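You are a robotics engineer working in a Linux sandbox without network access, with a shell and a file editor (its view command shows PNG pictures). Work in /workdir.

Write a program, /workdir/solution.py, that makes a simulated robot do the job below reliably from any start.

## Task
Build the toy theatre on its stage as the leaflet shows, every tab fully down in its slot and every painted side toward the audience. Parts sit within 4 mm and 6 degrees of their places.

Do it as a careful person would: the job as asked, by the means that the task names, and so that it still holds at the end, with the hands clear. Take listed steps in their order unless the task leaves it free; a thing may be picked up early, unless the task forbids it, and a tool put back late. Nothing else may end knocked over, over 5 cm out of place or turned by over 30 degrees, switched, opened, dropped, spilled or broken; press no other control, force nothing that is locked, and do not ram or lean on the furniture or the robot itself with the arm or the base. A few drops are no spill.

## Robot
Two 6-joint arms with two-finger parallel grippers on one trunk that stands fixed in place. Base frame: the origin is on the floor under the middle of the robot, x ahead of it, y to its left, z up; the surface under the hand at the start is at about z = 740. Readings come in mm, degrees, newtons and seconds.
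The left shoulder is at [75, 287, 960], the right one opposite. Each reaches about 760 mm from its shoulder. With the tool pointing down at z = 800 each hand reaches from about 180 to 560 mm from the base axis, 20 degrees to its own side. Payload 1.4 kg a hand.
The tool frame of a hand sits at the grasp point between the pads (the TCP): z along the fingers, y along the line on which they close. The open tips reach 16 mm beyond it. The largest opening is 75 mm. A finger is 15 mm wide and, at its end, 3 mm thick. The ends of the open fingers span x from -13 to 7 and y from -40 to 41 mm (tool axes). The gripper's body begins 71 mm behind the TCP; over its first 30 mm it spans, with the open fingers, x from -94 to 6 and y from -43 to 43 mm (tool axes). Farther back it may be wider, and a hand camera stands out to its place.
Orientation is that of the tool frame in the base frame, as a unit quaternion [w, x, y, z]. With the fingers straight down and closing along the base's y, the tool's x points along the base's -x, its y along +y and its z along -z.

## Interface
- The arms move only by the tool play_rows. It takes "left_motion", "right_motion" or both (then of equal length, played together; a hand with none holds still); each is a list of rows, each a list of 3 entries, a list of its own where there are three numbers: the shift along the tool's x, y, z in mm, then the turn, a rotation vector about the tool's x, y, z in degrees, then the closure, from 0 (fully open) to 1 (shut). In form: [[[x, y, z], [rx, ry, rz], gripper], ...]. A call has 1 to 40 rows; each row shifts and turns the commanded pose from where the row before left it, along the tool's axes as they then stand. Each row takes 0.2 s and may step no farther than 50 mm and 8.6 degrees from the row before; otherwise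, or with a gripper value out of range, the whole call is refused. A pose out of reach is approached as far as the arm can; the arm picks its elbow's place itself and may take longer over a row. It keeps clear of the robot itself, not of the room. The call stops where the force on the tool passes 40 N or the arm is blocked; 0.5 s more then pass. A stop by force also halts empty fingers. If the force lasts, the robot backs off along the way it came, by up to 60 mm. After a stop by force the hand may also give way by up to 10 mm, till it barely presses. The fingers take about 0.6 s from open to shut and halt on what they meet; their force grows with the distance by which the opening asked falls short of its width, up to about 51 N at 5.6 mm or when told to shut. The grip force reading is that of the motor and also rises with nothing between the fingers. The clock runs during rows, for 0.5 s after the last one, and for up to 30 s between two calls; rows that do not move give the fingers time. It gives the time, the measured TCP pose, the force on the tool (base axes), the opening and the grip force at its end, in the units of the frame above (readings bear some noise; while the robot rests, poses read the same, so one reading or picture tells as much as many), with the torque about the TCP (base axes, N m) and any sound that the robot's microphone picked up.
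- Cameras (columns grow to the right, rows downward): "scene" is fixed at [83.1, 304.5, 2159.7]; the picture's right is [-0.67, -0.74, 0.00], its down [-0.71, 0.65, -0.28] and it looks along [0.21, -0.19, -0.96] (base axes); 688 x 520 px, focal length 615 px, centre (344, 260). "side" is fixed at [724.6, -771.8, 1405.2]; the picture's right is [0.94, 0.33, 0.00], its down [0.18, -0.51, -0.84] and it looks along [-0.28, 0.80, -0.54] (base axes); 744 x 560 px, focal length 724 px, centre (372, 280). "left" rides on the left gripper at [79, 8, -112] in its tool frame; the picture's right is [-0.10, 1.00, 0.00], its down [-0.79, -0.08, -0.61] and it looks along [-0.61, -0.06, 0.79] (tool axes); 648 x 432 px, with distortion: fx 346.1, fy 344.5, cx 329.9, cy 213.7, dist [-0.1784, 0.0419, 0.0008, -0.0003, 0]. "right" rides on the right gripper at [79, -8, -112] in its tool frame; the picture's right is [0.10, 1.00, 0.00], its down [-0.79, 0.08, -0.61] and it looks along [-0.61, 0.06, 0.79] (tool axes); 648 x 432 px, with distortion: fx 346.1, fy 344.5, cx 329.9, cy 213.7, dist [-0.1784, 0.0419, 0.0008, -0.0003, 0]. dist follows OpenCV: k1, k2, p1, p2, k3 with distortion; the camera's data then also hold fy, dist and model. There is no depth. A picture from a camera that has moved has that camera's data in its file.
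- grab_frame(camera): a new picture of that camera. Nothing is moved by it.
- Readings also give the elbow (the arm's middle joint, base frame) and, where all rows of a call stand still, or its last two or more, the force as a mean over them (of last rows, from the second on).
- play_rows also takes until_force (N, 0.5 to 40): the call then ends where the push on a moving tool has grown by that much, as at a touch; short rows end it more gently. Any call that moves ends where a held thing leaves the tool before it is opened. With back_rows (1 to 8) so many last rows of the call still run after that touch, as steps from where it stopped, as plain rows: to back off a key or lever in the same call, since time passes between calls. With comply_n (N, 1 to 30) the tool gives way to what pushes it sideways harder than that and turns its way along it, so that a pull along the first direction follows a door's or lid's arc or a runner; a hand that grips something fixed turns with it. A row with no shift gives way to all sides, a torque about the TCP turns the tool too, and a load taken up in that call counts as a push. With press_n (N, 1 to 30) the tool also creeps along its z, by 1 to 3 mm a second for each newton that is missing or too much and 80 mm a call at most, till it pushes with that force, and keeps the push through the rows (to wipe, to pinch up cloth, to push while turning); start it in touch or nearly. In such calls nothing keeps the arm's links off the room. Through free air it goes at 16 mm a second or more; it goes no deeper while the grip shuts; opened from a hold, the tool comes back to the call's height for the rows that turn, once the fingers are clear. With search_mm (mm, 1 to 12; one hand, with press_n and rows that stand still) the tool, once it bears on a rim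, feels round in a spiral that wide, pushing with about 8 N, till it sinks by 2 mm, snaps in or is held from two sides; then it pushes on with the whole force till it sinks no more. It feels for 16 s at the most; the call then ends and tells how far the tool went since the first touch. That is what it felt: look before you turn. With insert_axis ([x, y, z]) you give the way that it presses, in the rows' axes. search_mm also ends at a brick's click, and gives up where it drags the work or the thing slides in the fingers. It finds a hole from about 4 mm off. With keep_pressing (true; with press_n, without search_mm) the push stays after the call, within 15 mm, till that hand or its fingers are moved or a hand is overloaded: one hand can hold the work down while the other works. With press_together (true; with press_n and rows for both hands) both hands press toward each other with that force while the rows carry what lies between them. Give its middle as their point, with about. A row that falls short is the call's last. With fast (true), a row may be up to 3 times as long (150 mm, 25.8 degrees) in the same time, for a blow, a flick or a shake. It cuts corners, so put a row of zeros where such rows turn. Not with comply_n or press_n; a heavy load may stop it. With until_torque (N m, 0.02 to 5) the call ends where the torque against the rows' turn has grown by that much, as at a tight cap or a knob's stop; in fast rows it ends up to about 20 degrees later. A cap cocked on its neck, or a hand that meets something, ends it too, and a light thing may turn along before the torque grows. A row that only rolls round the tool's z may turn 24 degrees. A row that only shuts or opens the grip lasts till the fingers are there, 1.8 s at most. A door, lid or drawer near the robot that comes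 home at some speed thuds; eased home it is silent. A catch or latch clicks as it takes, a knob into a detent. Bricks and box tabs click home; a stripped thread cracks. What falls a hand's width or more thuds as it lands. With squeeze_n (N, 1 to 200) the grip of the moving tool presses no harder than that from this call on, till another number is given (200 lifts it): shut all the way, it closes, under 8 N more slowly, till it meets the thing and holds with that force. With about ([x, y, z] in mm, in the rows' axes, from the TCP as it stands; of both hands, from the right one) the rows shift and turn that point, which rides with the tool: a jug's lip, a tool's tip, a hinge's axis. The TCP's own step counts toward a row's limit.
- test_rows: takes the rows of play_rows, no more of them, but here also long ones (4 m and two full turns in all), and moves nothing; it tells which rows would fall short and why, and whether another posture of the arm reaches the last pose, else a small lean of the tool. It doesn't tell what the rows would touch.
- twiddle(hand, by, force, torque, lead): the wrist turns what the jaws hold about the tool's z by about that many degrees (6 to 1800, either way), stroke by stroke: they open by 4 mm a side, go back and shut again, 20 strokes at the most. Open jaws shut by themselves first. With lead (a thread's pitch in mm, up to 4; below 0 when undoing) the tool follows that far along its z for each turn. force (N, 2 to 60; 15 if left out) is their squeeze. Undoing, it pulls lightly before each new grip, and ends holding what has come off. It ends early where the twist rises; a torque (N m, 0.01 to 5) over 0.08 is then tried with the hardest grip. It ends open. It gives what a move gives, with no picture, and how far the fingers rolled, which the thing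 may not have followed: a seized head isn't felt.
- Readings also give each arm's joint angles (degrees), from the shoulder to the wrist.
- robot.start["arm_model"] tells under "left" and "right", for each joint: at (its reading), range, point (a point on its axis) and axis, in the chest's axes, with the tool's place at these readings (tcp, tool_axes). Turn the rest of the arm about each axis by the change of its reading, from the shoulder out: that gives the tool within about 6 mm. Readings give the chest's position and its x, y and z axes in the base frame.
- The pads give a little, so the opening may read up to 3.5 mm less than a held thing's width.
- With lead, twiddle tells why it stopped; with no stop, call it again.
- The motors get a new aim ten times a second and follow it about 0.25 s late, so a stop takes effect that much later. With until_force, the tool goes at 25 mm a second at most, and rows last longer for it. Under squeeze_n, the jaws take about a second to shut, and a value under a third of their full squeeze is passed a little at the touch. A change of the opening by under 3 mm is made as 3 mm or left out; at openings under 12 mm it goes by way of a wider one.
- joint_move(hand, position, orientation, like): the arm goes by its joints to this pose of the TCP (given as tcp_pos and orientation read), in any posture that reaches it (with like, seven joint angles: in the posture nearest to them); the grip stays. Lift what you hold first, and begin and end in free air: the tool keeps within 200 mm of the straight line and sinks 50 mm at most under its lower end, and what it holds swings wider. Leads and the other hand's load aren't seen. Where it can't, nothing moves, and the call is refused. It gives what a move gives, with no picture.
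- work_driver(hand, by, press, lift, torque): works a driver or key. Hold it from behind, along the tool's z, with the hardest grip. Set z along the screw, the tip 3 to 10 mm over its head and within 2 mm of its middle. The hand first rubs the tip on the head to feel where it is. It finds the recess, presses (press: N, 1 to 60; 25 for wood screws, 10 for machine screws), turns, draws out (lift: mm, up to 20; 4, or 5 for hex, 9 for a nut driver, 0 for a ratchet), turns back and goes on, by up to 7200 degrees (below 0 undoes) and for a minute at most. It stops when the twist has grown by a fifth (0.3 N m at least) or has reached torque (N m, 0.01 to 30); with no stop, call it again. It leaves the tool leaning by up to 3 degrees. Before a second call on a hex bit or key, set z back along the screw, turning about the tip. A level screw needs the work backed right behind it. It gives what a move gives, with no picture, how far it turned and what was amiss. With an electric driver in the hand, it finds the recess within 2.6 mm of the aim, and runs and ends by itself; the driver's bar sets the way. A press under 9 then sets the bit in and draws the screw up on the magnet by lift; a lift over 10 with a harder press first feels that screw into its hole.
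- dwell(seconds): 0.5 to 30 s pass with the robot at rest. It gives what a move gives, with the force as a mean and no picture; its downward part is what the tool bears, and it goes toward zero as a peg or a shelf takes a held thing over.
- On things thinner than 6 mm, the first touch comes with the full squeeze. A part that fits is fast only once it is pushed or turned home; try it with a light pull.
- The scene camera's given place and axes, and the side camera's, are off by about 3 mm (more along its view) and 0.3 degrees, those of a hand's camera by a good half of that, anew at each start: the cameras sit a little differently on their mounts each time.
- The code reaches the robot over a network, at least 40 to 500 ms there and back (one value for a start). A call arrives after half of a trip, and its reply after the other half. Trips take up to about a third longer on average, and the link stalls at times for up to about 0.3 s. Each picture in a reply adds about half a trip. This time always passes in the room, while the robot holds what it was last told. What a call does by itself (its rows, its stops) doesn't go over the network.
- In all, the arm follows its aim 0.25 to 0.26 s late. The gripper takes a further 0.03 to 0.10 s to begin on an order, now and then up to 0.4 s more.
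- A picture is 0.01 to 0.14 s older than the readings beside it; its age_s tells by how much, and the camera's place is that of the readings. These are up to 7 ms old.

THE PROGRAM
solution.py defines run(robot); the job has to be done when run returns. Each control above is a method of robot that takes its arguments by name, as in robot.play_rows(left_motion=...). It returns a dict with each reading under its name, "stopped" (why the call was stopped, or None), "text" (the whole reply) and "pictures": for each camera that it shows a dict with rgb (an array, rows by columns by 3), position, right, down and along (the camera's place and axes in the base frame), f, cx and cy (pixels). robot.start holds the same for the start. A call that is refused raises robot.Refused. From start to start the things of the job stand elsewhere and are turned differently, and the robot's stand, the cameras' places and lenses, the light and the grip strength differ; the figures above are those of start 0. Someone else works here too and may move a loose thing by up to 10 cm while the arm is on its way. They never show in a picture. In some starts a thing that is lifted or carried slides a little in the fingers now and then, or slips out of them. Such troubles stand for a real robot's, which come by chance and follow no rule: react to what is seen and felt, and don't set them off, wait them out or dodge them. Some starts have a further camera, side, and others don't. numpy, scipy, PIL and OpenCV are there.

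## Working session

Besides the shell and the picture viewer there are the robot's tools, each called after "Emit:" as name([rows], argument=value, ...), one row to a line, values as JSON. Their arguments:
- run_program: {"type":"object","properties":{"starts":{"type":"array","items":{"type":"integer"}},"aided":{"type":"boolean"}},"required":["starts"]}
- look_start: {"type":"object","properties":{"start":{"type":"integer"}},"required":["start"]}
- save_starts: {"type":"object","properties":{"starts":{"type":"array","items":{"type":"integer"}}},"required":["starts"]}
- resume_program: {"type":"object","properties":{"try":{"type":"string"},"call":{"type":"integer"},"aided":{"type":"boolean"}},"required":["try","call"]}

Start 0 reads:
time: 0.0
left_tcp_pos: [258.8, 87.3, 1012.6]
left_orientation: [0.001, 0.003, 1.0, -0.003]
left_wrist_force: [-0.3, 0.3, -0.2]
left_moment: [-0.01, -0.01, 0.03]
left_grip_width: 75.0
left_finger_force: 0.1
left_joint angles: [41.2, 11.3, 0.0, 84.7, 83.7, 89.8, 40.8]
left_elbow: [114.0, 253.1, 1218.8]
right_tcp_pos: [263.3, -460.3, 969.2]
right_orientation: [-0.006, 0.001, 1.0, -0.004]
right_wrist_force: [-0.6, 0.2, -0.9]
right_moment: [-0.01, 0.01, -0.02]
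right_grip_width: 75.0
right_finger_force: 0.1
right_joint angles: [-32.6, 5.3, 0.0, 101.7, 73.4, 90.7, -32.5]
right_elbow: [96.9, -324.1, 1222.8]
chest position: [-0.0, -0.1, 959.8]
chest axes: [[1.0, 0.0, 0.0], [0.0, 1.0, 0.0], [0.0, 0.0, 1.0]]
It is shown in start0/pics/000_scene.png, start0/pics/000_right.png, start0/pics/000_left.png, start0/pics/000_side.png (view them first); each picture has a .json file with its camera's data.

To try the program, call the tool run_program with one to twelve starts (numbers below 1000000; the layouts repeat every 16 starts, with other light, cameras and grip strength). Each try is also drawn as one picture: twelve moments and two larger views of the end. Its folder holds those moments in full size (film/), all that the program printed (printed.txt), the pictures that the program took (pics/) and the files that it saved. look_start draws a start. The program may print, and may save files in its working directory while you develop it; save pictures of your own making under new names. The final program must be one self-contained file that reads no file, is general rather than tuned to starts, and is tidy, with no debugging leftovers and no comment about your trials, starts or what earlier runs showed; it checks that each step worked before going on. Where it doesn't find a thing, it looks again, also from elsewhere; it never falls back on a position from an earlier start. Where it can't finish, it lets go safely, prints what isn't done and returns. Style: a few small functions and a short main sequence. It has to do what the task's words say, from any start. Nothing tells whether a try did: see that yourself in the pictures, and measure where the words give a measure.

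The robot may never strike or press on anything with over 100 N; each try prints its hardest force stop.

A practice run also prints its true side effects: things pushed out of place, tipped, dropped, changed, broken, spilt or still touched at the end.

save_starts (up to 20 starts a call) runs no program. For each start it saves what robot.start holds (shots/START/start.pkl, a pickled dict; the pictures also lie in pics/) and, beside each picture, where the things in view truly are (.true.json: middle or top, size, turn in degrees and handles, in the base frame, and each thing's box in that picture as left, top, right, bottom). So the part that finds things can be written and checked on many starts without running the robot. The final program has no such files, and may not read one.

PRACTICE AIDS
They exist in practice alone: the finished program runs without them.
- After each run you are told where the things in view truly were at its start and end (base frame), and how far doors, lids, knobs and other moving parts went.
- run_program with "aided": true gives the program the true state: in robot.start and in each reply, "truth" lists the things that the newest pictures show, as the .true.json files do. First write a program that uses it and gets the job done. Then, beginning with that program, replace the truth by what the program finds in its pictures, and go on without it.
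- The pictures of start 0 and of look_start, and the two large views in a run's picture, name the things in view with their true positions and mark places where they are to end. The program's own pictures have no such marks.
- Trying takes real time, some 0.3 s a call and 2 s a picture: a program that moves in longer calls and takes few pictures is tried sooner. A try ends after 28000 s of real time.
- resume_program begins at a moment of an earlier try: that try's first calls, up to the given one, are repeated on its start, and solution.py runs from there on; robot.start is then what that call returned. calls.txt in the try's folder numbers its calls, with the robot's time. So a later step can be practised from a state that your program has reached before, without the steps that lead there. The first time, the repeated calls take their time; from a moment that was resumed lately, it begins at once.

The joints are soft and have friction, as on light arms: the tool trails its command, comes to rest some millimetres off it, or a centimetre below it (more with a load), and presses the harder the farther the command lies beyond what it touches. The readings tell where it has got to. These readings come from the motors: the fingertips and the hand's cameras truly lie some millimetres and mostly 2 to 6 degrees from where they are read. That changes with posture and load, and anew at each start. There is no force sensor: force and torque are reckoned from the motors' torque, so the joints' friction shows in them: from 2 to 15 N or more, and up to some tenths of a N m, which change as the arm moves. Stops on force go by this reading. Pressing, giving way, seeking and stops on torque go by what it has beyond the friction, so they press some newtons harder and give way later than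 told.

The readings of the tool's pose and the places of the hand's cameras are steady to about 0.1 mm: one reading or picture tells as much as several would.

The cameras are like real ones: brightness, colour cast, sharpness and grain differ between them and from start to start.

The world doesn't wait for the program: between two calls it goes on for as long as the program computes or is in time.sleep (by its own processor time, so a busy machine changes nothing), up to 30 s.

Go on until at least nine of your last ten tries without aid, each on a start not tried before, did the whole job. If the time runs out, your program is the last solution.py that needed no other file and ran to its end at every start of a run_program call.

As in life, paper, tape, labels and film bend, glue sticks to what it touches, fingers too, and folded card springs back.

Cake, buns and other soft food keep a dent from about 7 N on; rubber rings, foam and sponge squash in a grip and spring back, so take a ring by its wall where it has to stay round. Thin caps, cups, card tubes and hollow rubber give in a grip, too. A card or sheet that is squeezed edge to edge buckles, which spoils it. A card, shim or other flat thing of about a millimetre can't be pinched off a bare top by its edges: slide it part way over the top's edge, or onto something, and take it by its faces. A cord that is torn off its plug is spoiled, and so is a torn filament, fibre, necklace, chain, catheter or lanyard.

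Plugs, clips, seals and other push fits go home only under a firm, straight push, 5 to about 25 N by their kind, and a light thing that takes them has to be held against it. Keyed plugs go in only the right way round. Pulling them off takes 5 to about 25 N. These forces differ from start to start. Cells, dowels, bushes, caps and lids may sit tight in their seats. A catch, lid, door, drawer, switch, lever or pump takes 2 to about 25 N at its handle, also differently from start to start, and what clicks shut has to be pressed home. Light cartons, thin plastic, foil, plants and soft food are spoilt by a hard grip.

```bash
cd /workdir; ls -laR . | head -60; for f in start0/pics/*.json; do echo $f; cat $f; echo; done; nproc; free -g; python3 -c "import cv2, scipy, numpy; print(cv2.__version__, scipy.__version__, numpy.__version__)"
```

```text
.:
total 16
drwxr-xr-x  4 agent agent 4096 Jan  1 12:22 .
drwxr-xr-x 22 root  root  4096 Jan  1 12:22 ..
drwxr-xr-x  2 agent agent 4096 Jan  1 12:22 pics
drwxr-xr-x  3 agent agent 4096 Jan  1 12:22 start0

./pics:
total 8
drwxr-xr-x 2 agent agent 4096 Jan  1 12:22 .
drwxr-xr-x 4 agent agent 4096 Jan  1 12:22 ..

./start0:
total 12
drwxr-xr-x 3 agent agent 4096 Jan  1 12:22 .
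drwxr-xr-x 4 agent agent 4096 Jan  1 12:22 ..
drwxr-xr-x 2 agent agent 4096 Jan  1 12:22 pics

./start0/pics:
total 2016
drwxr-xr-x 2 agent agent   4096 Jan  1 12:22 .
drwxr-xr-x 3 agent agent   4096 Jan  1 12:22 ..
-rw-r--r-- 1 agent agent    274 Jan  1  1970 000_left.json
-rw-r--r-- 1 agent agent 396736 Jan  1  1970 000_left.png
-rw-r--r-- 1 agent agent    276 Jan  1  1970 000_right.json
-rw-r--r-- 1 agent agent 424600 Jan  1  1970 000_right.png
-rw-r--r-- 1 agent agent    194 Jan  1  1970 000_scene.json
-rw-r--r-- 1 agent agent 610136 Jan  1  1970 000_scene.png
-rw-r--r-- 1 agent agent    194 Jan  1  1970 000_side.json
-rw-r--r-- 1 agent agent 605219 Jan  1  1970 000_side.png
start0/pics/000_left.json
{"position": [178.7, 96.1, 1124.8], "right": [0.1032, 0.9946, -0.0069], "down": [0.7855, -0.0773, 0.6139], "along": [0.61, -0.0688, -0.7894], "f": 346.1, "cx": 329.9, "cy": 213.7, "fy": 344.5, "dist": [-0.1784, 0.0419, 0.0008, -0.0003, 0], "model": "radial", "age_s": 0.024}
start0/pics/000_right.json
{"position": [185.7, -468.1, 1082.4], "right": [-0.0955, 0.9954, -0.0068], "down": [0.7945, 0.0803, 0.602], "along": [0.5998, 0.0521, -0.7985], "f": 346.1, "cx": 329.9, "cy": 213.7, "fy": 344.5, "dist": [-0.1784, 0.0419, 0.0008, -0.0003, 0], "model": "radial", "age_s": 0.027}
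start0/pics/000_scene.json
{"position": [83.1, 304.5, 2159.7], "right": [-0.6745, -0.7382, 0.0], "down": [-0.708, 0.6469, -0.2835], "along": [0.2093, -0.1912, -0.959], "f": 615.1, "cx": 344.0, "cy": 260.0, "age_s": 0.069}
start0/pics/000_side.json
{"position": [724.6, -771.8, 1405.2], "right": [0.9432, 0.3322, 0.0], "down": [0.1782, -0.506, -0.8439], "along": [-0.2803, 0.796, -0.5365], "f": 723.7, "cx": 372.0, "cy": 280.0, "age_s": 0.067}
2
               total        used        free      shared  buff/cache   available
Mem:               3           0           3           0           0           3
Swap:              0           0           0
4.12.0 1.16.1 2.3.5
```

View /workdir/start0/pics/000_scene.png

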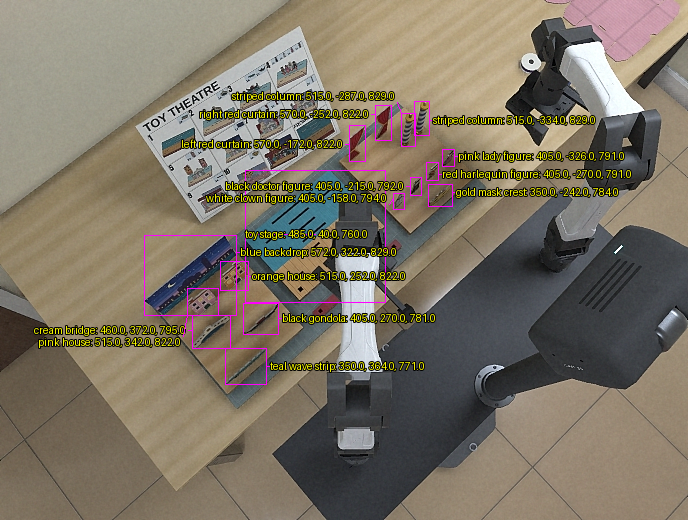

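View /workdir/start0/pics/000_right.png

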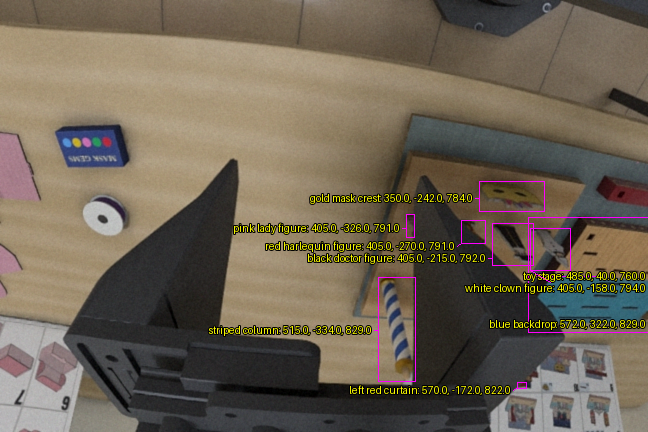

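View /workdir/start0/pics/000_left.png

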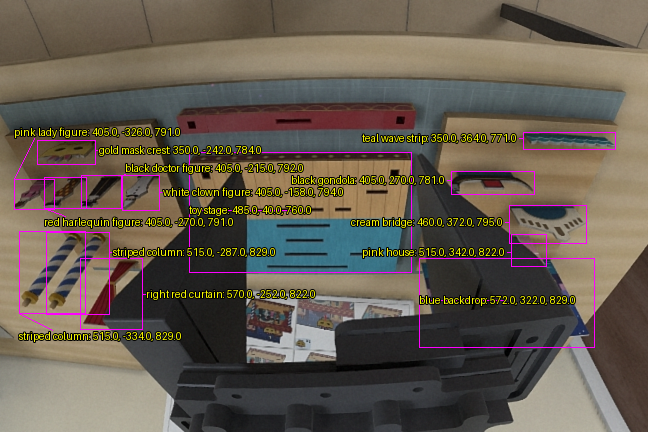

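View /workdir/start0/pics/000_side.png

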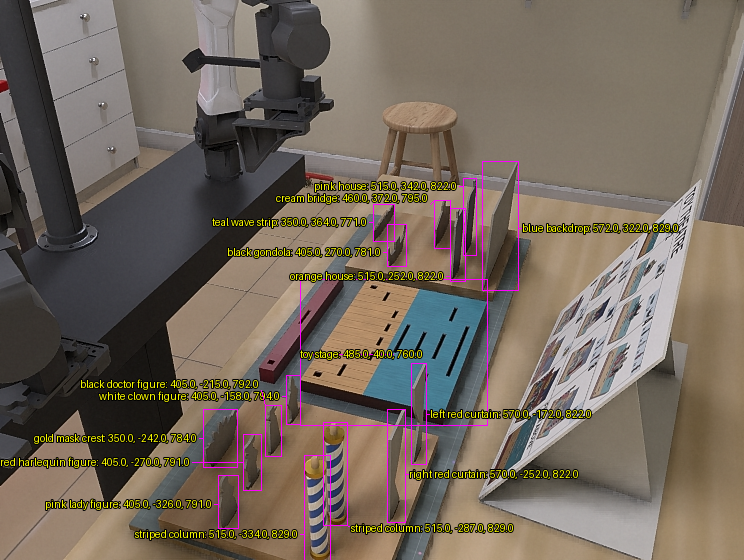

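Emit:
save_starts(starts=[0,1,2,3,4,5,6,7,8,9,10,11,12,13,14,15])

```text
shots/0: start.pkl, pics/000_scene.true.json, pics/000_right.true.json, pics/000_left.true.json, pics/000_side.true.json
shots/1: start.pkl, pics/000_scene.true.json, pics/000_right.true.json, pics/000_left.true.json, pics/000_side.true.json
shots/2: start.pkl, pics/000_scene.true.json, pics/000_right.true.json, pics/000_left.true.json, pics/000_side.true.json
shots/3: start.pkl, pics/000_scene.true.json, pics/000_right.true.json, pics/000_left.true.json, pics/000_side.true.json
shots/4: start.pkl, pics/000_scene.true.json, pics/000_right.true.json, pics/000_left.true.json, pics/000_side.true.json
shots/5: start.pkl, pics/000_scene.true.json, pics/000_right.true.json, pics/000_left.true.json, pics/000_side.true.json
shots/6: start.pkl, pics/000_scene.true.json, pics/000_right.true.json, pics/000_left.true.json, pics/000_side.true.json
shots/7: start.pkl, pics/000_scene.true.json, pics/000_right.true.json, pics/000_left.true.json, pics/000_side.true.json
shots/8: start.pkl, pics/000_scene.true.json, pics/000_right.true.json, pics/000_left.true.json, pics/000_side.true.json
shots/9: start.pkl, pics/000_scene.true.json, pics/000_right.true.json, pics/000_left.true.json, pics/000_side.true.json
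shots/10: start.pkl, pics/000_scene.true.json, pics/000_right.true.json, pics/000_left.true.json, pics/000_side.true.json
shots/11: start.pkl, pics/000_scene.true.json, pics/000_right.true.json, pics/000_left.true.json, pics/000_side.true.json
shots/12: start.pkl, pics/000_scene.true.json, pics/000_right.true.json, pics/000_left.true.json, pics/000_side.true.json
shots/13: start.pkl, pics/000_scene.true.json, pics/000_right.true.json, pics/000_left.true.json, pics/000_side.true.json
shots/14: start.pkl, pics/000_scene.true.json, pics/000_right.true.json, pics/000_left.true.json, pics/000_side.true.json
shots/15: start.pkl, pics/000_scene.true.json, pics/000_right.true.json, pics/000_left.true.json, pics/000_side.true.json
```

Emit:
look_start(start=1)

```text
time: 0.0
left_tcp_pos: [316.1, 103.5, 972.2]
left_orientation: [0.0, 0.004, 1.0, -0.005]
left_wrist_force: [-0.3, 1.3, -0.3]
left_moment: [0.01, 0.0, -0.02]
left_grip_width: 75.0
left_finger_force: 0.0
left_joint angles: [33.0, 18.8, 0.0, 84.3, 76.5, 89.5, 32.6]
left_elbow: [148.2, 242.9, 1210.0]
right_tcp_pos: [314.9, -114.1, 971.0]
right_orientation: [0.005, -0.003, 1.0, -0.001]
right_wrist_force: [0.7, -0.2, -0.1]
right_moment: [0.02, -0.01, 0.01]
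right_grip_width: 75.0
right_finger_force: 0.1
right_joint angles: [32.1, 17.2, 0.0, 86.7, 75.7, 90.4, 31.7]
right_elbow: [142.7, -247.9, 1211.8]
chest position: [-0.2, -0.1, 959.8]
chest axes: [[1.0, 0.0004, 0.0], [-0.0004, 1.0, 0.0], [0.0, 0.0, 1.0]]
pictures: runs/002_start1/pics/000_scene.png, runs/002_start1/pics/000_right.png, runs/002_start1/pics/000_left.png, runs/002_start1/pics/000_side.png
```

```bash
cd /workdir; ls shots/0 shots/0/pics; cat shots/0/pics/000_scene.true.json; echo; python3 -c "
import pickle
d=pickle.load(open('shots/0/start.pkl','rb'))
for k,v in d.items():
    if k=='pictures':
        for c,p in v.items(): print(c,{a:(b if a!='rgb' else b.shape) for a,b in p.items()})
    else: print(k,':',v)
"
```

```text
shots/0:
pics
start.pkl

shots/0/pics:
000_left.json
000_left.png
000_left.true.json
000_right.json
000_right.png
000_right.true.json
000_scene.json
000_scene.png
000_scene.true.json
000_side.json
000_side.png
000_side.true.json
{"time_s": 0.0, "things": [{"name": "toy stage", "centre": [485.0, 40.0, 760.0], "size": [270.0, 200.0, 22.0], "yaw": -90.0, "tilt": 0, "foot_top_z": [749.0, 771.0], "box": [245, 170, 385, 302]}, {"name": "cream bridge", "centre": [460.0, 372.0, 795.0], "size": [100.0, 3.0, 82.0], "yaw": -90.0, "tilt": 0, "foot_top_z": [753.0, 836.0], "box": [192, 315, 230, 348]}, {"name": "black gondola", "centre": [405.0, 270.0, 781.0], "size": [101.0, 3.0, 54.0], "yaw": -90.0, "tilt": 0, "foot_top_z": [754.0, 808.0], "box": [243, 303, 278, 334]}, {"name": "teal wave strip", "centre": [350.0, 364.0, 771.0], "size": [114.0, 3.0, 34.0], "yaw": -90.0, "tilt": 0, "foot_top_z": [753.0, 788.0], "box": [225, 348, 266, 384]}, {"name": "red harlequin figure", "centre": [405.0, -270.0, 791.0], "size": [30.0, 3.0, 74.0], "yaw": -90.0, "tilt":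 0, "foot_top_z": [754.0, 828.0], "box": [426, 162, 438, 180]}, {"name": "pink lady figure", "centre": [405.0, -326.0, 791.0], "size": [29.0, 3.0, 75.0], "yaw": -90.0, "tilt": 1, "foot_top_z": [753.0, 829.0], "box": [442, 149, 454, 166]}, {"name": "white clown figure", "centre": [405.0, -158.0, 794.0], "size": [29.0, 3.0, 81.0], "yaw": -90.0, "tilt": 1, "foot_top_z": [753.0, 835.0], "box": [393, 193, 404, 209]}, {"name": "black doctor figure", "centre": [405.0, -215.0, 792.0], "size": [29.0, 3.0, 76.0], "yaw": -90.0, "tilt": 1, "foot_top_z": [753.0, 830.0], "box": [410, 177, 421, 195]}, {"name": "orange house", "centre": [515.0, 252.0, 822.0], "size": [60.0, 3.0, 137.0], "yaw": -90.0, "tilt": 0, "foot_top_z": [754.0, 891.0], "box": [220, 261, 248, 290]}, {"name": "pink house", "centre": [515.0, 342.0, 822.0], "size": [59.0, 3.0, 137.0], "yaw": -90.0, "tilt": 0, "foot_top_z": [754.0, 891.0], "box": [187, 288, 218, 315]}, {"name": "blue backdrop", "centre": [572.0, 322.0, 829.0], "size": [216.0, 3.0, 150.0], "yaw": -90.0, "tilt": 2, "foot_top_z": [754.0, 904.0], "box": [144, 235, 236, 315]}, {"name": "left red curtain", "centre": [570.0, -172.0, 822.0], "size": [45.0, 3.0, 136.0], "yaw": -90.0, "tilt": 1, "foot_top_z": [753.0, 890.0], "box": [349, 125, 365, 161]}, {"name": "right red curtain", "centre": [570.0, -252.0, 822.0], "size": [46.0, 3.0, 136.0], "yaw": -90.0, "tilt": 1, "foot_top_z": [753.0, 890.0], "box": [375, 105, 391, 140]}, {"name": "gold mask crest", "centre": [350.0, -242.0, 784.0], "size": [71.0, 3.0, 60.0], "yaw": -90.0, "tilt": 0, "foot_top_z": [754.0, 814.0], "box": [428, 184, 452, 206]}, {"name": "striped column", "centre": [515.0, -287.0, 829.0], "size": [21.0, 21.0, 150.0], "yaw": -90.0, "tilt": 0, "foot_top_z": [754.0, 904.0], "box": [401, 113, 415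, 146]}, {"name": "striped column", "centre": [515.0, -334.0, 829.0], "size": [21.0, 21.0, 150.0], "yaw": -90.0, "tilt": 0, "foot_top_z": [754.0, 904.0], "box": [414, 101, 429, 135]}]}
stopped : None
text : time: 0.0
left_tcp_pos: [258.8, 87.3, 1012.6]
left_orientation: [0.001, 0.003, 1.0, -0.003]
left_wrist_force: [-0.3, 0.3, -0.2]
left_moment: [-0.01, -0.01, 0.03]
left_grip_width: 75.0
left_finger_force: 0.1
left_joint angles: [41.2, 11.3, 0.0, 84.7, 83.7, 89.8, 40.8]
left_elbow: [114.0, 253.1, 1218.8]
right_tcp_pos: [263.3, -460.3, 969.2]
right_orientation: [-0.006, 0.001, 1.0, -0.004]
right_wrist_force: [-0.6, 0.2, -0.9]
right_moment: [-0.01, 0.01, -0.02]
right_grip_width: 75.0
right_finger_force: 0.1
right_joint angles: [-32.6, 5.3, 0.0, 101.7, 73.4, 90.7, -32.5]
right_elbow: [96.9, -324.1, 1222.8]
chest position: [-0.0, -0.1, 959.8]
chest axes: [[1.0, 0.0, 0.0], [0.0, 1.0, 0.0], [0.0, 0.0, 1.0]]
time : 0.0
left_tcp_pos : [258.8, 87.3, 1012.6]
left_orientation : [0.001, 0.003, 1.0, -0.003]
left_wrist_force : [-0.3, 0.3, -0.2]
left_moment : [-0.01, -0.01, 0.03]
left_grip_width : 75.0
left_finger_force : 0.1
left_joint angles : [41.2, 11.3, 0.0, 84.7, 83.7, 89.8, 40.8]
left_elbow : [114.0, 253.1, 1218.8]
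right_tcp_pos : [263.3, -460.3, 969.2]
right_orientation : [-0.006, 0.001, 1.0, -0.004]
right_wrist_force : [-0.6, 0.2, -0.9]
right_moment : [-0.01, 0.01, -0.02]
right_grip_width : 75.0
right_finger_force : 0.1
right_joint angles : [-32.6, 5.3, 0.0, 101.7, 73.4, 90.7, -32.5]
right_elbow : [96.9, -324.1, 1222.8]
chest position : [-0.0, -0.1, 959.8]
chest axes : [[1.0, 0.0, 0.0], [0.0, 1.0, 0.0], [0.0, 0.0, 1.0]]
scene {'position': array([  83.1,  304.5, 2159.7]), 'right': array([-0.6745, -0.7382,  0.    ]), 'down': array([-0.708 ,  0.6469, -0.2835]), 'along': array([ 0.2093, -0.1912, -0.959 ]), 'f': 615.1, 'cx': 344.0, 'cy': 260.0, 'age_s': 0.069, 'rgb': (520, 688, 3)}
right {'position': array([ 185.7, -468.1, 1082.4]), 'right': array([-0.0955,  0.9954, -0.0068]), 'down': array([0.7945, 0.0803, 0.602 ]), 'along': array([ 0.5998,  0.0521, -0.7985]), 'f': 346.1, 'cx': 329.9, 'cy': 213.7, 'fy': 344.5, 'dist': array([-0.1784,  0.0419,  0.0008, -0.0003,  0.    ]), 'model': 'radial', 'age_s': 0.027, 'rgb': (432, 648, 3)}
left {'position': array([ 178.7,   96.1, 1124.8]), 'right': array([ 0.1032,  0.9946, -0.0069]), 'down': array([ 0.7855, -0.0773,  0.6139]), 'along': array([ 0.61  , -0.0688, -0.7894]), 'f': 346.1, 'cx': 329.9, 'cy': 213.7, 'fy': 344.5, 'dist': array([-0.1784,  0.0419,  0.0008, -0.0003,  0.    ]), 'model': 'radial', 'age_s': 0.024, 'rgb': (432, 648, 3)}
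side {'position': array([ 724.6, -771.8, 1405.2]), 'right': array([0.9432, 0.3322, 0.    ]), 'down': array([ 0.1782, -0.506 , -0.8439]), 'along': array([-0.2803,  0.796 , -0.5365]), 'f': 723.7, 'cx': 372.0, 'cy': 280.0, 'age_s': 0.067, 'rgb': (560, 744, 3)}
arm_model : {'left': {'at': [41.17, 11.26, 0.0, 84.75, 83.65, 89.81, 40.84], 'range': [[-148.0, 173.0], [-88.0, 118.0], [0.0, 0.0], [2.0, 175.0], [-88.0, 88.0], [2.0, 178.0], [-118.0, 118.0]], 'point': [[60.0, 300.0, -40.9], [75.0, 286.8, 0.0], [75.0, 286.8, 0.0], [113.8, 252.9, 258.9], [302.0, 88.4, 293.0], [332.1, 62.1, 219.2], [302.4, 87.9, 183.7]], 'axis': [[0.0, 0.0, -1.0], [0.6583, 0.7528, 0.0], [0.0, 0.0, 0.0], [0.6583, 0.7528, 0.0], [0.6583, 0.7528, 0.0], [0.7528, -0.6582, 0.0059], [-0.0023, 0.0064, 1.0]], 'slides': [False, False, False, False, False, False, False], 'tcp': [258.7, 87.3, 52.6], 'tool_axes': [[-1.0, 0.0058, -0.0023], [0.0058, 1.0, -0.0064], [0.0023, -0.0064, -1.0]]}, 'right': {'at': [-32.58, 5.29, 0.0, 101.67, 73.39, 90.7, -32.48], 'range': [[-148.0, 173.0], [-88.0, 118.0], [0.0, 0.0], [2.0, 175.0], [-88.0, 88.0], [2.0, 178.0], [-118.0, 118.0]], 'point': [[60.0, -300.0, -40.9], [76.9, -310.7, 0.0], [76.9, -310.7, 0.0], [97.4, -323.8, 262.9], [309.6, -459.5, 248.8], [342.5, -480.5, 174.6], [308.8, -459.5, 139.5]], 'axis': [[0.0, 0.0, 1.0], [0.5385, 0.8426, 0.0], [0.0, 0.0, 0.0], [0.5385, 0.8426, 0.0], [0.5385, 0.8426, 0.0], [-0.8426, 0.5385, 0.0059], [-0.0116, -0.0071, -0.9999]], 'slides': [False, False, False, False, False, False, False], 'tcp': [263.3, -460.4, 9.1], 'tool_axes': [[-0.9999, 0.0018, 0.0115], [0.0017, 1.0, -0.0071], [-0.0116, -0.0071, -0.9999]]}}
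```

View /workdir/runs/002_start1/pics/000_scene.png

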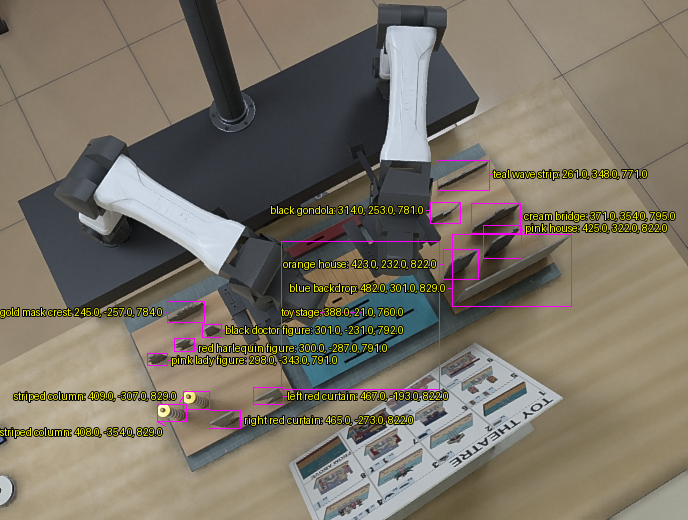

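View /workdir/runs/002_start1/pics/000_side.png

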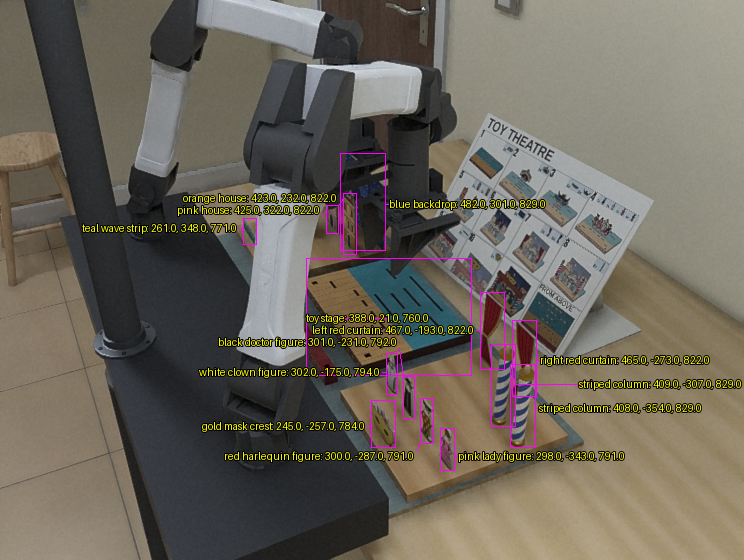

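```bash
cd /workdir; python3 -c "
import json,glob,numpy as np,pickle
for s in range(16):
    T={}
    for f in glob.glob(f'shots/{s}/pics/*.true.json'):
        for t in json.load(open(f))['things']:
            T[(t['name'],tuple(t['centre']))]=t
    st=[t for t in T.values() if t['name']=='toy stage'][0]
    d=pickle.load(open(f'shots/{s}/start.pkl','rb'))
    print('==',s,st['centre'],st['yaw'],st['size'],list(d['pictures']),d['left_tcp_pos'],d['right_tcp_pos'],d['chest position'])
    a=np.radians(st['yaw']+90);R=np.array([[np.cos(a),np.sin(a),0],[-np.sin(a),np.cos(a),0],[0,0,1]])
    for k in sorted(T):
        t=T[k]
        if t is st: continue
        print('   ',t['name'].ljust(22),np.round(R@(np.array(t['centre'])-st['centre'])),t['size'],round(t['yaw']-st['yaw']),t['tilt'],[x for x in t if x not in ('name','centre','size','yaw','tilt','foot_top_z','box')] or '')
" > layouts.txt; grep == layouts.txt; head -80 layouts.txt
```

```text
== 0 [485.0, 40.0, 760.0] -90.0 [270.0, 200.0, 22.0] ['scene', 'right', 'left', 'side'] [258.8, 87.3, 1012.6] [263.3, -460.3, 969.2] [-0.0, -0.1, 959.8]
== 1 [388.0, 21.0, 760.0] -91.0 [270.0, 200.0, 22.0] ['scene', 'right', 'left', 'side'] [316.1, 103.5, 972.2] [314.9, -114.1, 971.0] [-0.2, -0.1, 959.8]
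== 2 [490.0, -4.0, 760.0] -90.0 [270.0, 200.0, 22.0] ['scene', 'right', 'left', 'side'] [276.0, 445.4, 1019.3] [336.6, -205.8, 970.8] [-0.2, -0.0, 959.9]
== 3 [392.0, 112.0, 760.0] -89.0 [270.0, 200.0, 22.0] ['scene', 'right', 'left', 'side'] [309.1, 244.0, 970.5] [267.0, -61.2, 970.9] [0.2, 0.1, 960.1]
== 4 [388.0, 46.0, 760.0] -91.0 [270.0, 200.0, 22.0] ['scene', 'right', 'left', 'side'] [255.0, 91.9, 997.0] [319.7, -92.7, 970.8] [0.1, 0.1, 960.0]
== 5 [446.0, -85.0, 760.0] -90.0 [270.0, 200.0, 22.0] ['scene', 'right', 'left', 'side'] [271.3, 39.6, 972.2] [339.5, -247.5, 994.0] [-0.0, -0.2, 959.8]
== 6 [429.0, 57.0, 760.0] -90.0 [270.0, 200.0, 22.0] ['scene', 'right', 'left', 'side'] [364.8, 221.4, 970.8] [269.4, -451.5, 967.3] [0.2, 0.1, 960.1]
== 7 [480.0, 154.0, 760.0] -90.0 [270.0, 200.0, 22.0] ['scene', 'right', 'left', 'side'] [282.4, 179.4, 1003.3] [296.0, -409.5, 969.0] [0.0, 0.2, 960.0]
== 8 [484.0, 132.0, 760.0] -90.0 [270.0, 200.0, 22.0] ['scene', 'right', 'left', 'side'] [321.2, 234.2, 970.0] [291.8, -416.8, 970.8] [0.1, -0.0, 960.0]
== 9 [439.0, -2.0, 760.0] -91.0 [270.0, 200.0, 22.0] ['scene', 'right', 'left', 'side'] [302.2, 135.4, 970.8] [301.5, -141.8, 1016.5] [0.1, -0.0, 960.0]
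== 10 [523.0, 52.0, 760.0] -90.0 [270.0, 200.0, 22.0] ['scene', 'right', 'left', 'side'] [257.9, 471.4, 968.8] [270.8, -458.0, 968.6] [-0.0, -0.0, 960.0]
== 11 [439.0, 112.0, 760.0] -90.0 [270.0, 200.0, 22.0] ['scene', 'right', 'left', 'side'] [308.7, 244.8, 999.2] [286.1, -423.6, 968.2] [0.0, 0.0, 959.9]
== 12 [529.0, 111.0, 760.0] -89.0 [270.0, 200.0, 22.0] ['scene', 'right', 'left', 'side'] [237.6, 492.5, 998.6] [284.1, -433.2, 968.8] [0.0, 0.1, 960.0]
== 13 [431.0, 18.0, 760.0] -91.0 [270.0, 200.0, 22.0] ['scene', 'right', 'left', 'side'] [311.4, 118.9, 971.4] [308.4, -118.2, 970.8] [-0.0, -0.1, 960.0]
== 14 [386.0, 22.0, 760.0] -89.0 [270.0, 200.0, 22.0] ['scene', 'right', 'left', 'side'] [307.3, 120.7, 970.7] [306.5, -130.5, 1012.1] [-0.0, 0.0, 960.0]
== 15 [377.0, 71.0, 760.0] -89.0 [270.0, 200.0, 22.0] ['scene', 'right', 'left', 'side'] [301.9, 143.9, 971.4] [259.1, -90.5, 1016.8] [-0.1, -0.0, 960.0]
== 0 [485.0, 40.0, 760.0] -90.0 [270.0, 200.0, 22.0] ['scene', 'right', 'left', 'side'] [258.8, 87.3, 1012.6] [263.3, -460.3, 969.2] [-0.0, -0.1, 959.8]
    black doctor figure    [ -80. -255.   32.] [29.0, 3.0, 76.0] 0 1 
    black gondola          [-80. 230.  21.] [101.0, 3.0, 54.0] 0 0 
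    blue backdrop          [ 87. 282.  69.] [216.0, 3.0, 150.0] 0 2 
    cream bridge           [-25. 332.  35.] [100.0, 3.0, 82.0] 0 0 
    gold mask crest        [-135. -282.   24.] [71.0, 3.0, 60.0] 0 0 
    left red curtain       [  85. -212.   62.] [45.0, 3.0, 136.0] 0 1 
    orange house           [ 30. 212.  62.] [60.0, 3.0, 137.0] 0 0 
    pink house             [ 30. 302.  62.] [59.0, 3.0, 137.0] 0 0 
    pink lady figure       [ -80. -366.   31.] [29.0, 3.0, 75.0] 0 1 
    red harlequin figure   [ -80. -310.   31.] [30.0, 3.0, 74.0] 0 0 
    right red curtain      [  85. -292.   62.] [46.0, 3.0, 136.0] 0 1 
    striped column         [  30. -374.   69.] [21.0, 21.0, 150.0] 0 0 
    striped column         [  30. -327.   69.] [21.0, 21.0, 150.0] 0 0 
    teal wave strip        [-135.  324.   11.] [114.0, 3.0, 34.0] 0 0 
    white clown figure     [ -80. -198.   34.] [29.0, 3.0, 81.0] 0 1 
== 1 [388.0, 21.0, 760.0] -91.0 [270.0, 200.0, 22.0] ['scene', 'right', 'left', 'side'] [316.1, 103.5, 972.2] [314.9, -114.1, 971.0] [-0.2, -0.1, 959.8]
    black doctor figure    [ -83. -253.   32.] [29.0, 3.0, 76.0] 0 1 
    black gondola          [-78. 231.  21.] [101.0, 3.0, 54.0] 0 0 
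    blue backdrop          [ 89. 282.  69.] [216.0, 3.0, 150.0] 0 2 
    cream bridge           [-23. 333.  35.] [100.0, 3.0, 82.0] 0 0 
    gold mask crest        [-138. -280.   24.] [71.0, 3.0, 60.0] 0 0 
    left red curtain       [  83. -213.   62.] [45.0, 3.0, 136.0] 0 1 
    orange house           [ 31. 212.  62.] [60.0, 3.0, 137.0] 0 0 
    pink house             [ 32. 302.  62.] [59.0, 3.0, 137.0] 0 0 
    pink lady figure       [ -84. -366.   31.] [29.0, 3.0, 75.0] 0 1 
    red harlequin figure   [ -83. -309.   31.] [30.0, 3.0, 74.0] 0 0 
    right red curtain      [  82. -293.   62.] [46.0, 3.0, 136.0] 0 1 
    striped column         [  27. -375.   69.] [21.0, 21.0, 150.0] 0 0 
    striped column         [  27. -328.   69.] [21.0, 21.0, 150.0] 0 0 
    teal wave strip        [-133.  325.   11.] [114.0, 3.0, 34.0] 0 0 
    white clown figure     [ -83. -197.   34.] [29.0, 3.0, 81.0] 0 1 
== 2 [490.0, -4.0, 760.0] -90.0 [270.0, 200.0, 22.0] ['scene', 'right', 'left', 'side'] [276.0, 445.4, 1019.3] [336.6, -205.8, 970.8] [-0.2, -0.0, 959.9]
    black doctor figure    [ -80. -255.   32.] [29.0, 3.0, 76.0] 0 1 
    black gondola          [-79. 229.  21.] [101.0, 3.0, 54.0] 0 0 
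    blue backdrop          [ 87. 282.  69.] [216.0, 3.0, 150.0] 0 2 
    cream bridge           [-24. 332.  35.] [100.0, 3.0, 82.0] 0 0 
    gold mask crest        [-135. -282.   24.] [71.0, 3.0, 60.0] 0 0 
    left red curtain       [  85. -212.   62.] [45.0, 3.0, 136.0] 0 1 
    orange house           [ 31. 212.  62.] [60.0, 3.0, 137.0] 0 0 
    pink house             [ 31. 302.  62.] [59.0, 3.0, 137.0] 0 0 
    pink lady figure       [ -81. -366.   31.] [29.0, 3.0, 75.0] 0 1 
    red harlequin figure   [ -80. -310.   31.] [30.0, 3.0, 74.0] 0 0 
    right red curtain      [  85. -292.   62.] [46.0, 3.0, 136.0] 0 1 
    striped column         [  29. -374.   69.] [21.0, 21.0, 150.0] 0 0 
    striped column         [  29. -327.   69.] [21.0, 21.0, 150.0] 0 0 
    teal wave strip        [-134.  324.   11.] [114.0, 3.0, 34.0] 0 0 
    white clown figure     [ -80. -199.   34.] [29.0, 3.0, 81.0] 0 1 
== 3 [392.0, 112.0, 760.0] -89.0 [270.0, 200.0, 22.0] ['scene', 'right', 'left', 'side'] [309.1, 244.0, 970.5] [267.0, -61.2, 970.9] [0.2, 0.1, 960.1]
    black doctor figure    [ -82. -254.   32.] [29.0, 3.0, 76.0] 0 1 
    black gondola          [-79. 230.  21.] [101.0, 3.0, 54.0] 0 0 
    blue backdrop          [ 89. 281.  69.] [216.0, 3.0, 150.0] 0 2 
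    cream bridge           [-23. 332.  35.] [100.0, 3.0, 82.0] 0 0 
    gold mask crest        [-138. -281.   24.] [71.0, 3.0, 60.0] 0 0 
    left red curtain       [  83. -212.   62.] [45.0, 3.0, 136.0] 0 1 
    orange house           [ 32. 212.  62.] [60.0, 3.0, 137.0] 0 0 
    pink house             [ 32. 302.  62.] [59.0, 3.0, 137.0] 0 0 
    pink lady figure       [ -83. -366.   31.] [29.0, 3.0, 75.0] 0 1 
    red harlequin figure   [ -82. -310.   31.] [30.0, 3.0, 74.0] 0 0 
    right red curtain      [  82. -292.   62.] [46.0, 3.0, 136.0] 0 1 
    striped column         [  26. -374.   69.] [21.0, 21.0, 150.0] 0 0 
    striped column         [  27. -327.   69.] [21.0, 21.0, 150.0] 0 0 
    teal wave strip        [-132.  325.   11.] [114.0, 3.0, 34.0] 0 0 
    white clown figure     [ -81. -198.   34.] [29.0, 3.0, 81.0] 0 1 
== 4 [388.0, 46.0, 760.0] -91.0 [270.0, 200.0, 22.0] ['scene', 'right', 'left', 'side'] [255.0, 91.9, 997.0] [319.7, -92.7, 970.8] [0.1, 0.1, 960.0]
    black doctor figure    [ -83. -254.   32.] [29.0, 3.0, 76.0] 0 1 
    black gondola          [-79. 230.  21.] [101.0, 3.0, 54.0] 0 0 
    blue backdrop          [ 88. 282.  69.] [216.0, 3.0, 150.0] 0 2 
    cream bridge           [-23. 333.  35.] [100.0, 3.0, 82.0] 0 0 
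    gold mask crest        [-137. -281.   24.] [71.0, 3.0, 60.0] 0 0 
    left red curtain       [  83. -213.   62.] [45.0, 3.0, 136.0] 0 1 
    orange house           [ 31. 212.  62.] [60.0, 3.0, 137.0] 0 0 
    pink house             [ 32. 302.  62.] [59.0, 3.0, 137.0] 0 0 
    pink lady figure       [ -83. -365.   31.] [29.0, 3.0, 75.0] 0 1 
    red harlequin figure   [ -83. -309.   31.] [30.0, 3.0, 74.0] 0 0 
    right red curtain      [  82. -293.   62.] [46.0, 3.0, 136.0] 0 1 
    striped column         [  27. -375.   69.] [21.0, 21.0, 150.0] 0 0 
    striped column         [  28. -328.   69.] [21.0, 21.0, 150.0] 0 0 
    teal wave strip        [-133.  325.   11.] [114.0, 3.0, 34.0] 0 0 
    white clown figure     [ -82. -198.   34.] [29.0, 3.0, 81.0] 0 1 
```

```bash
cd /workdir; mkdir -p v; python3 -c "
import cv2,numpy as np
for cam,sz in (('scene',(430,325)),('side',(430,325)),('left',(430,287))):
    ims=[cv2.resize(cv2.imread(f'shots/{s}/pics/000_{cam}.png'),sz,interpolation=cv2.INTER_AREA) for s in range(16)]
    cv2.imwrite(f'v/all_{cam}.png',np.vstack([np.hstack(ims[i*4:i*4+4]) for i in range(4)]))
"
```

```text
(no output)
```

View /workdir/v/all_scene.png

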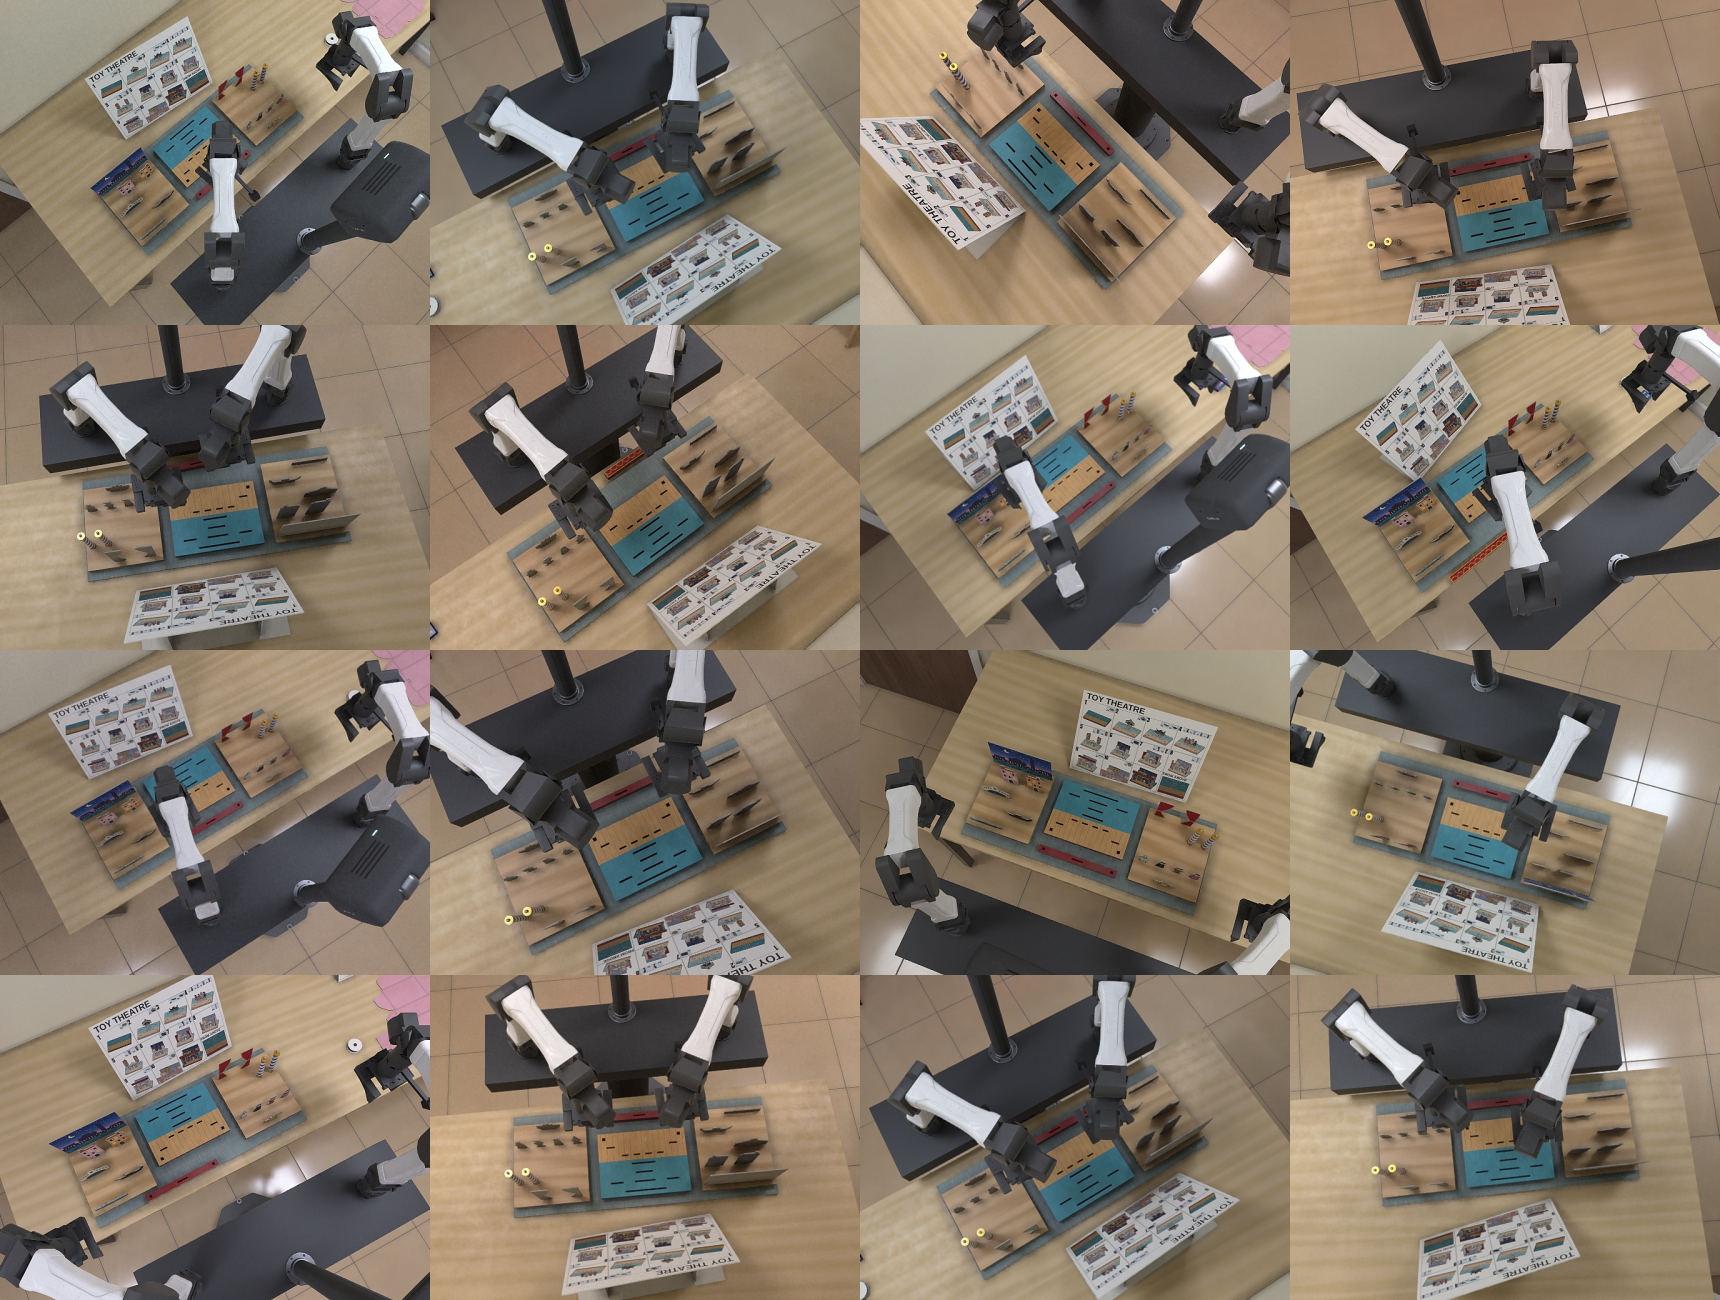

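```bash
cd /workdir; grep -v == layouts.txt | sort | awk '{print}' | python3 -c "
import sys,collections,re
d=collections.defaultdict(list)
for l in sys.stdin:
    d[l[:27].strip()].append(l[27:].strip())
for k,v in d.items():
    print(k,len(v))
    print('    ',sorted(set(re.sub(' +',' ',x.split(']')[0]) for x in v)))
    print('    ',sorted(set(x.split(']',1)[1] for x in v)))
"; grep -l -i -E "beam|lintel|arch|header|prosc" shots/*/pics/*.true.json | head -30
```

```text
black doctor figure 16
     ['[ -77. -256. 32.', '[ -78. -255. 32.', '[ -79. -255. 32.', '[ -79. -256. 32.', '[ -80. -254. 32.', '[ -80. -255. 32.', '[ -81. -254. 32.', '[ -81. -255. 32.', '[ -82. -254. 32.', '[ -83. -253. 32.', '[ -83. -254. 32.']
     [' [29.0, 3.0, 76.0] 0 1']
black gondola 16
     ['[-78. 230. 21.', '[-78. 231. 21.', '[-79. 229. 21.', '[-79. 230. 21.', '[-80. 229. 21.', '[-80. 230. 21.', '[-81. 229. 21.', '[-81. 230. 21.', '[-82. 229. 21.']
     [' [101.0, 3.0, 54.0] 0 0']
blue backdrop 16
     ['[ 85. 282. 69.', '[ 85. 283. 69.', '[ 86. 282. 69.', '[ 86. 283. 69.', '[ 87. 282. 69.', '[ 87. 283. 69.', '[ 88. 282. 69.', '[ 88. 283. 69.', '[ 89. 281. 69.', '[ 89. 282. 69.']
     [' [216.0, 3.0, 150.0] 0 2']
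cream bridge 16
     ['[-23. 332. 35.', '[-23. 333. 35.', '[-24. 332. 35.', '[-25. 331. 35.', '[-25. 332. 35.', '[-26. 333. 35.', '[-27. 332. 35.']
     [' [100.0, 3.0, 82.0] 0 0']
gold mask crest 16
     ['[-132. -283. 24.', '[-133. -283. 24.', '[-134. -282. 24.', '[-135. -282. 24.', '[-135. -283. 24.', '[-136. -281. 24.', '[-136. -282. 24.', '[-137. -281. 24.', '[-137. -282. 24.', '[-138. -280. 24.', '[-138. -281. 24.']
     [' [71.0, 3.0, 60.0] 0 0']
left red curtain 16
     ['[ 83. -212. 62.', '[ 83. -213. 62.', '[ 84. -213. 62.', '[ 85. -212. 62.', '[ 85. -213. 62.', '[ 86. -212. 62.', '[ 87. -211. 62.', '[ 87. -212. 62.']
     [' [45.0, 3.0, 136.0] 0 1']
orange house 16
     ['[ 29. 212. 62.', '[ 29. 213. 62.', '[ 30. 212. 62.', '[ 30. 213. 62.', '[ 31. 212. 62.', '[ 32. 211. 62.', '[ 32. 212. 62.']
     [' [60.0, 3.0, 137.0] 0 0']
pink house 16
     ['[ 28. 302. 62.', '[ 29. 302. 62.', '[ 29. 303. 62.', '[ 30. 302. 62.', '[ 30. 303. 62.', '[ 31. 302. 62.', '[ 32. 301. 62.', '[ 32. 302. 62.']
     [' [59.0, 3.0, 137.0] 0 0']
pink lady figure 16
     ['[ -77. -367. 31.', '[ -79. -366. 31.', '[ -79. -367. 31.', '[ -80. -366. 31.', '[ -80. -367. 31.', '[ -81. -366. 31.', '[ -82. -366. 31.', '[ -83. -365. 31.', '[ -83. -366. 31.', '[ -84. -366. 31.']
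     [' [29.0, 3.0, 75.0] 0 1']
red harlequin figure 16
     ['[ -77. -311. 31.', '[ -78. -311. 31.', '[ -79. -310. 31.', '[ -79. -311. 31.', '[ -80. -310. 31.', '[ -81. -310. 31.', '[ -82. -310. 31.', '[ -83. -309. 31.']
     [' [30.0, 3.0, 74.0] 0 0']
right red curtain 16
     ['[ 82. -292. 62.', '[ 82. -293. 62.', '[ 83. -291. 62.', '[ 83. -293. 62.', '[ 84. -291. 62.', '[ 84. -292. 62.', '[ 85. -292. 62.', '[ 85. -293. 62.', '[ 86. -292. 62.', '[ 87. -292. 62.', '[ 88. -291. 62.']
     [' [46.0, 3.0, 136.0] 0 1']
striped column 32
     ['[ 26. -374. 69.', '[ 27. -327. 69.', '[ 27. -328. 69.', '[ 27. -375. 69.', '[ 28. -327. 69.', '[ 28. -328. 69.', '[ 28. -374. 69.', '[ 28. -375. 69.', '[ 29. -327. 69.', '[ 29. -374. 69.', '[ 30. -327. 69.', '[ 30. -328. 69.', '[ 30. -374. 69.', '[ 30. -375. 69.', '[ 31. -327. 69.', '[ 31. -374. 69.', '[ 32. -327. 69.', '[ 33. -327. 69.', '[ 33. -374. 69.', '[ 34. -374. 69.']
     [' [21.0, 21.0, 150.0] 0 0']
teal wave strip 16
     ['[-132. 325. 11.', '[-133. 324. 11.', '[-133. 325. 11.', '[-134. 324. 11.', '[-135. 323. 11.', '[-135. 324. 11.', '[-137. 322. 11.', '[-137. 323. 11.', '[-137. 324. 11.']
     [' [114.0, 3.0, 34.0] 0 0']
white clown figure 16
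     ['[ -78. -199. 34.', '[ -79. -199. 34.', '[ -80. -198. 34.', '[ -80. -199. 34.', '[ -81. -198. 34.', '[ -82. -198. 34.', '[ -83. -197. 34.']
     [' [29.0, 3.0, 81.0] 0 1']
```

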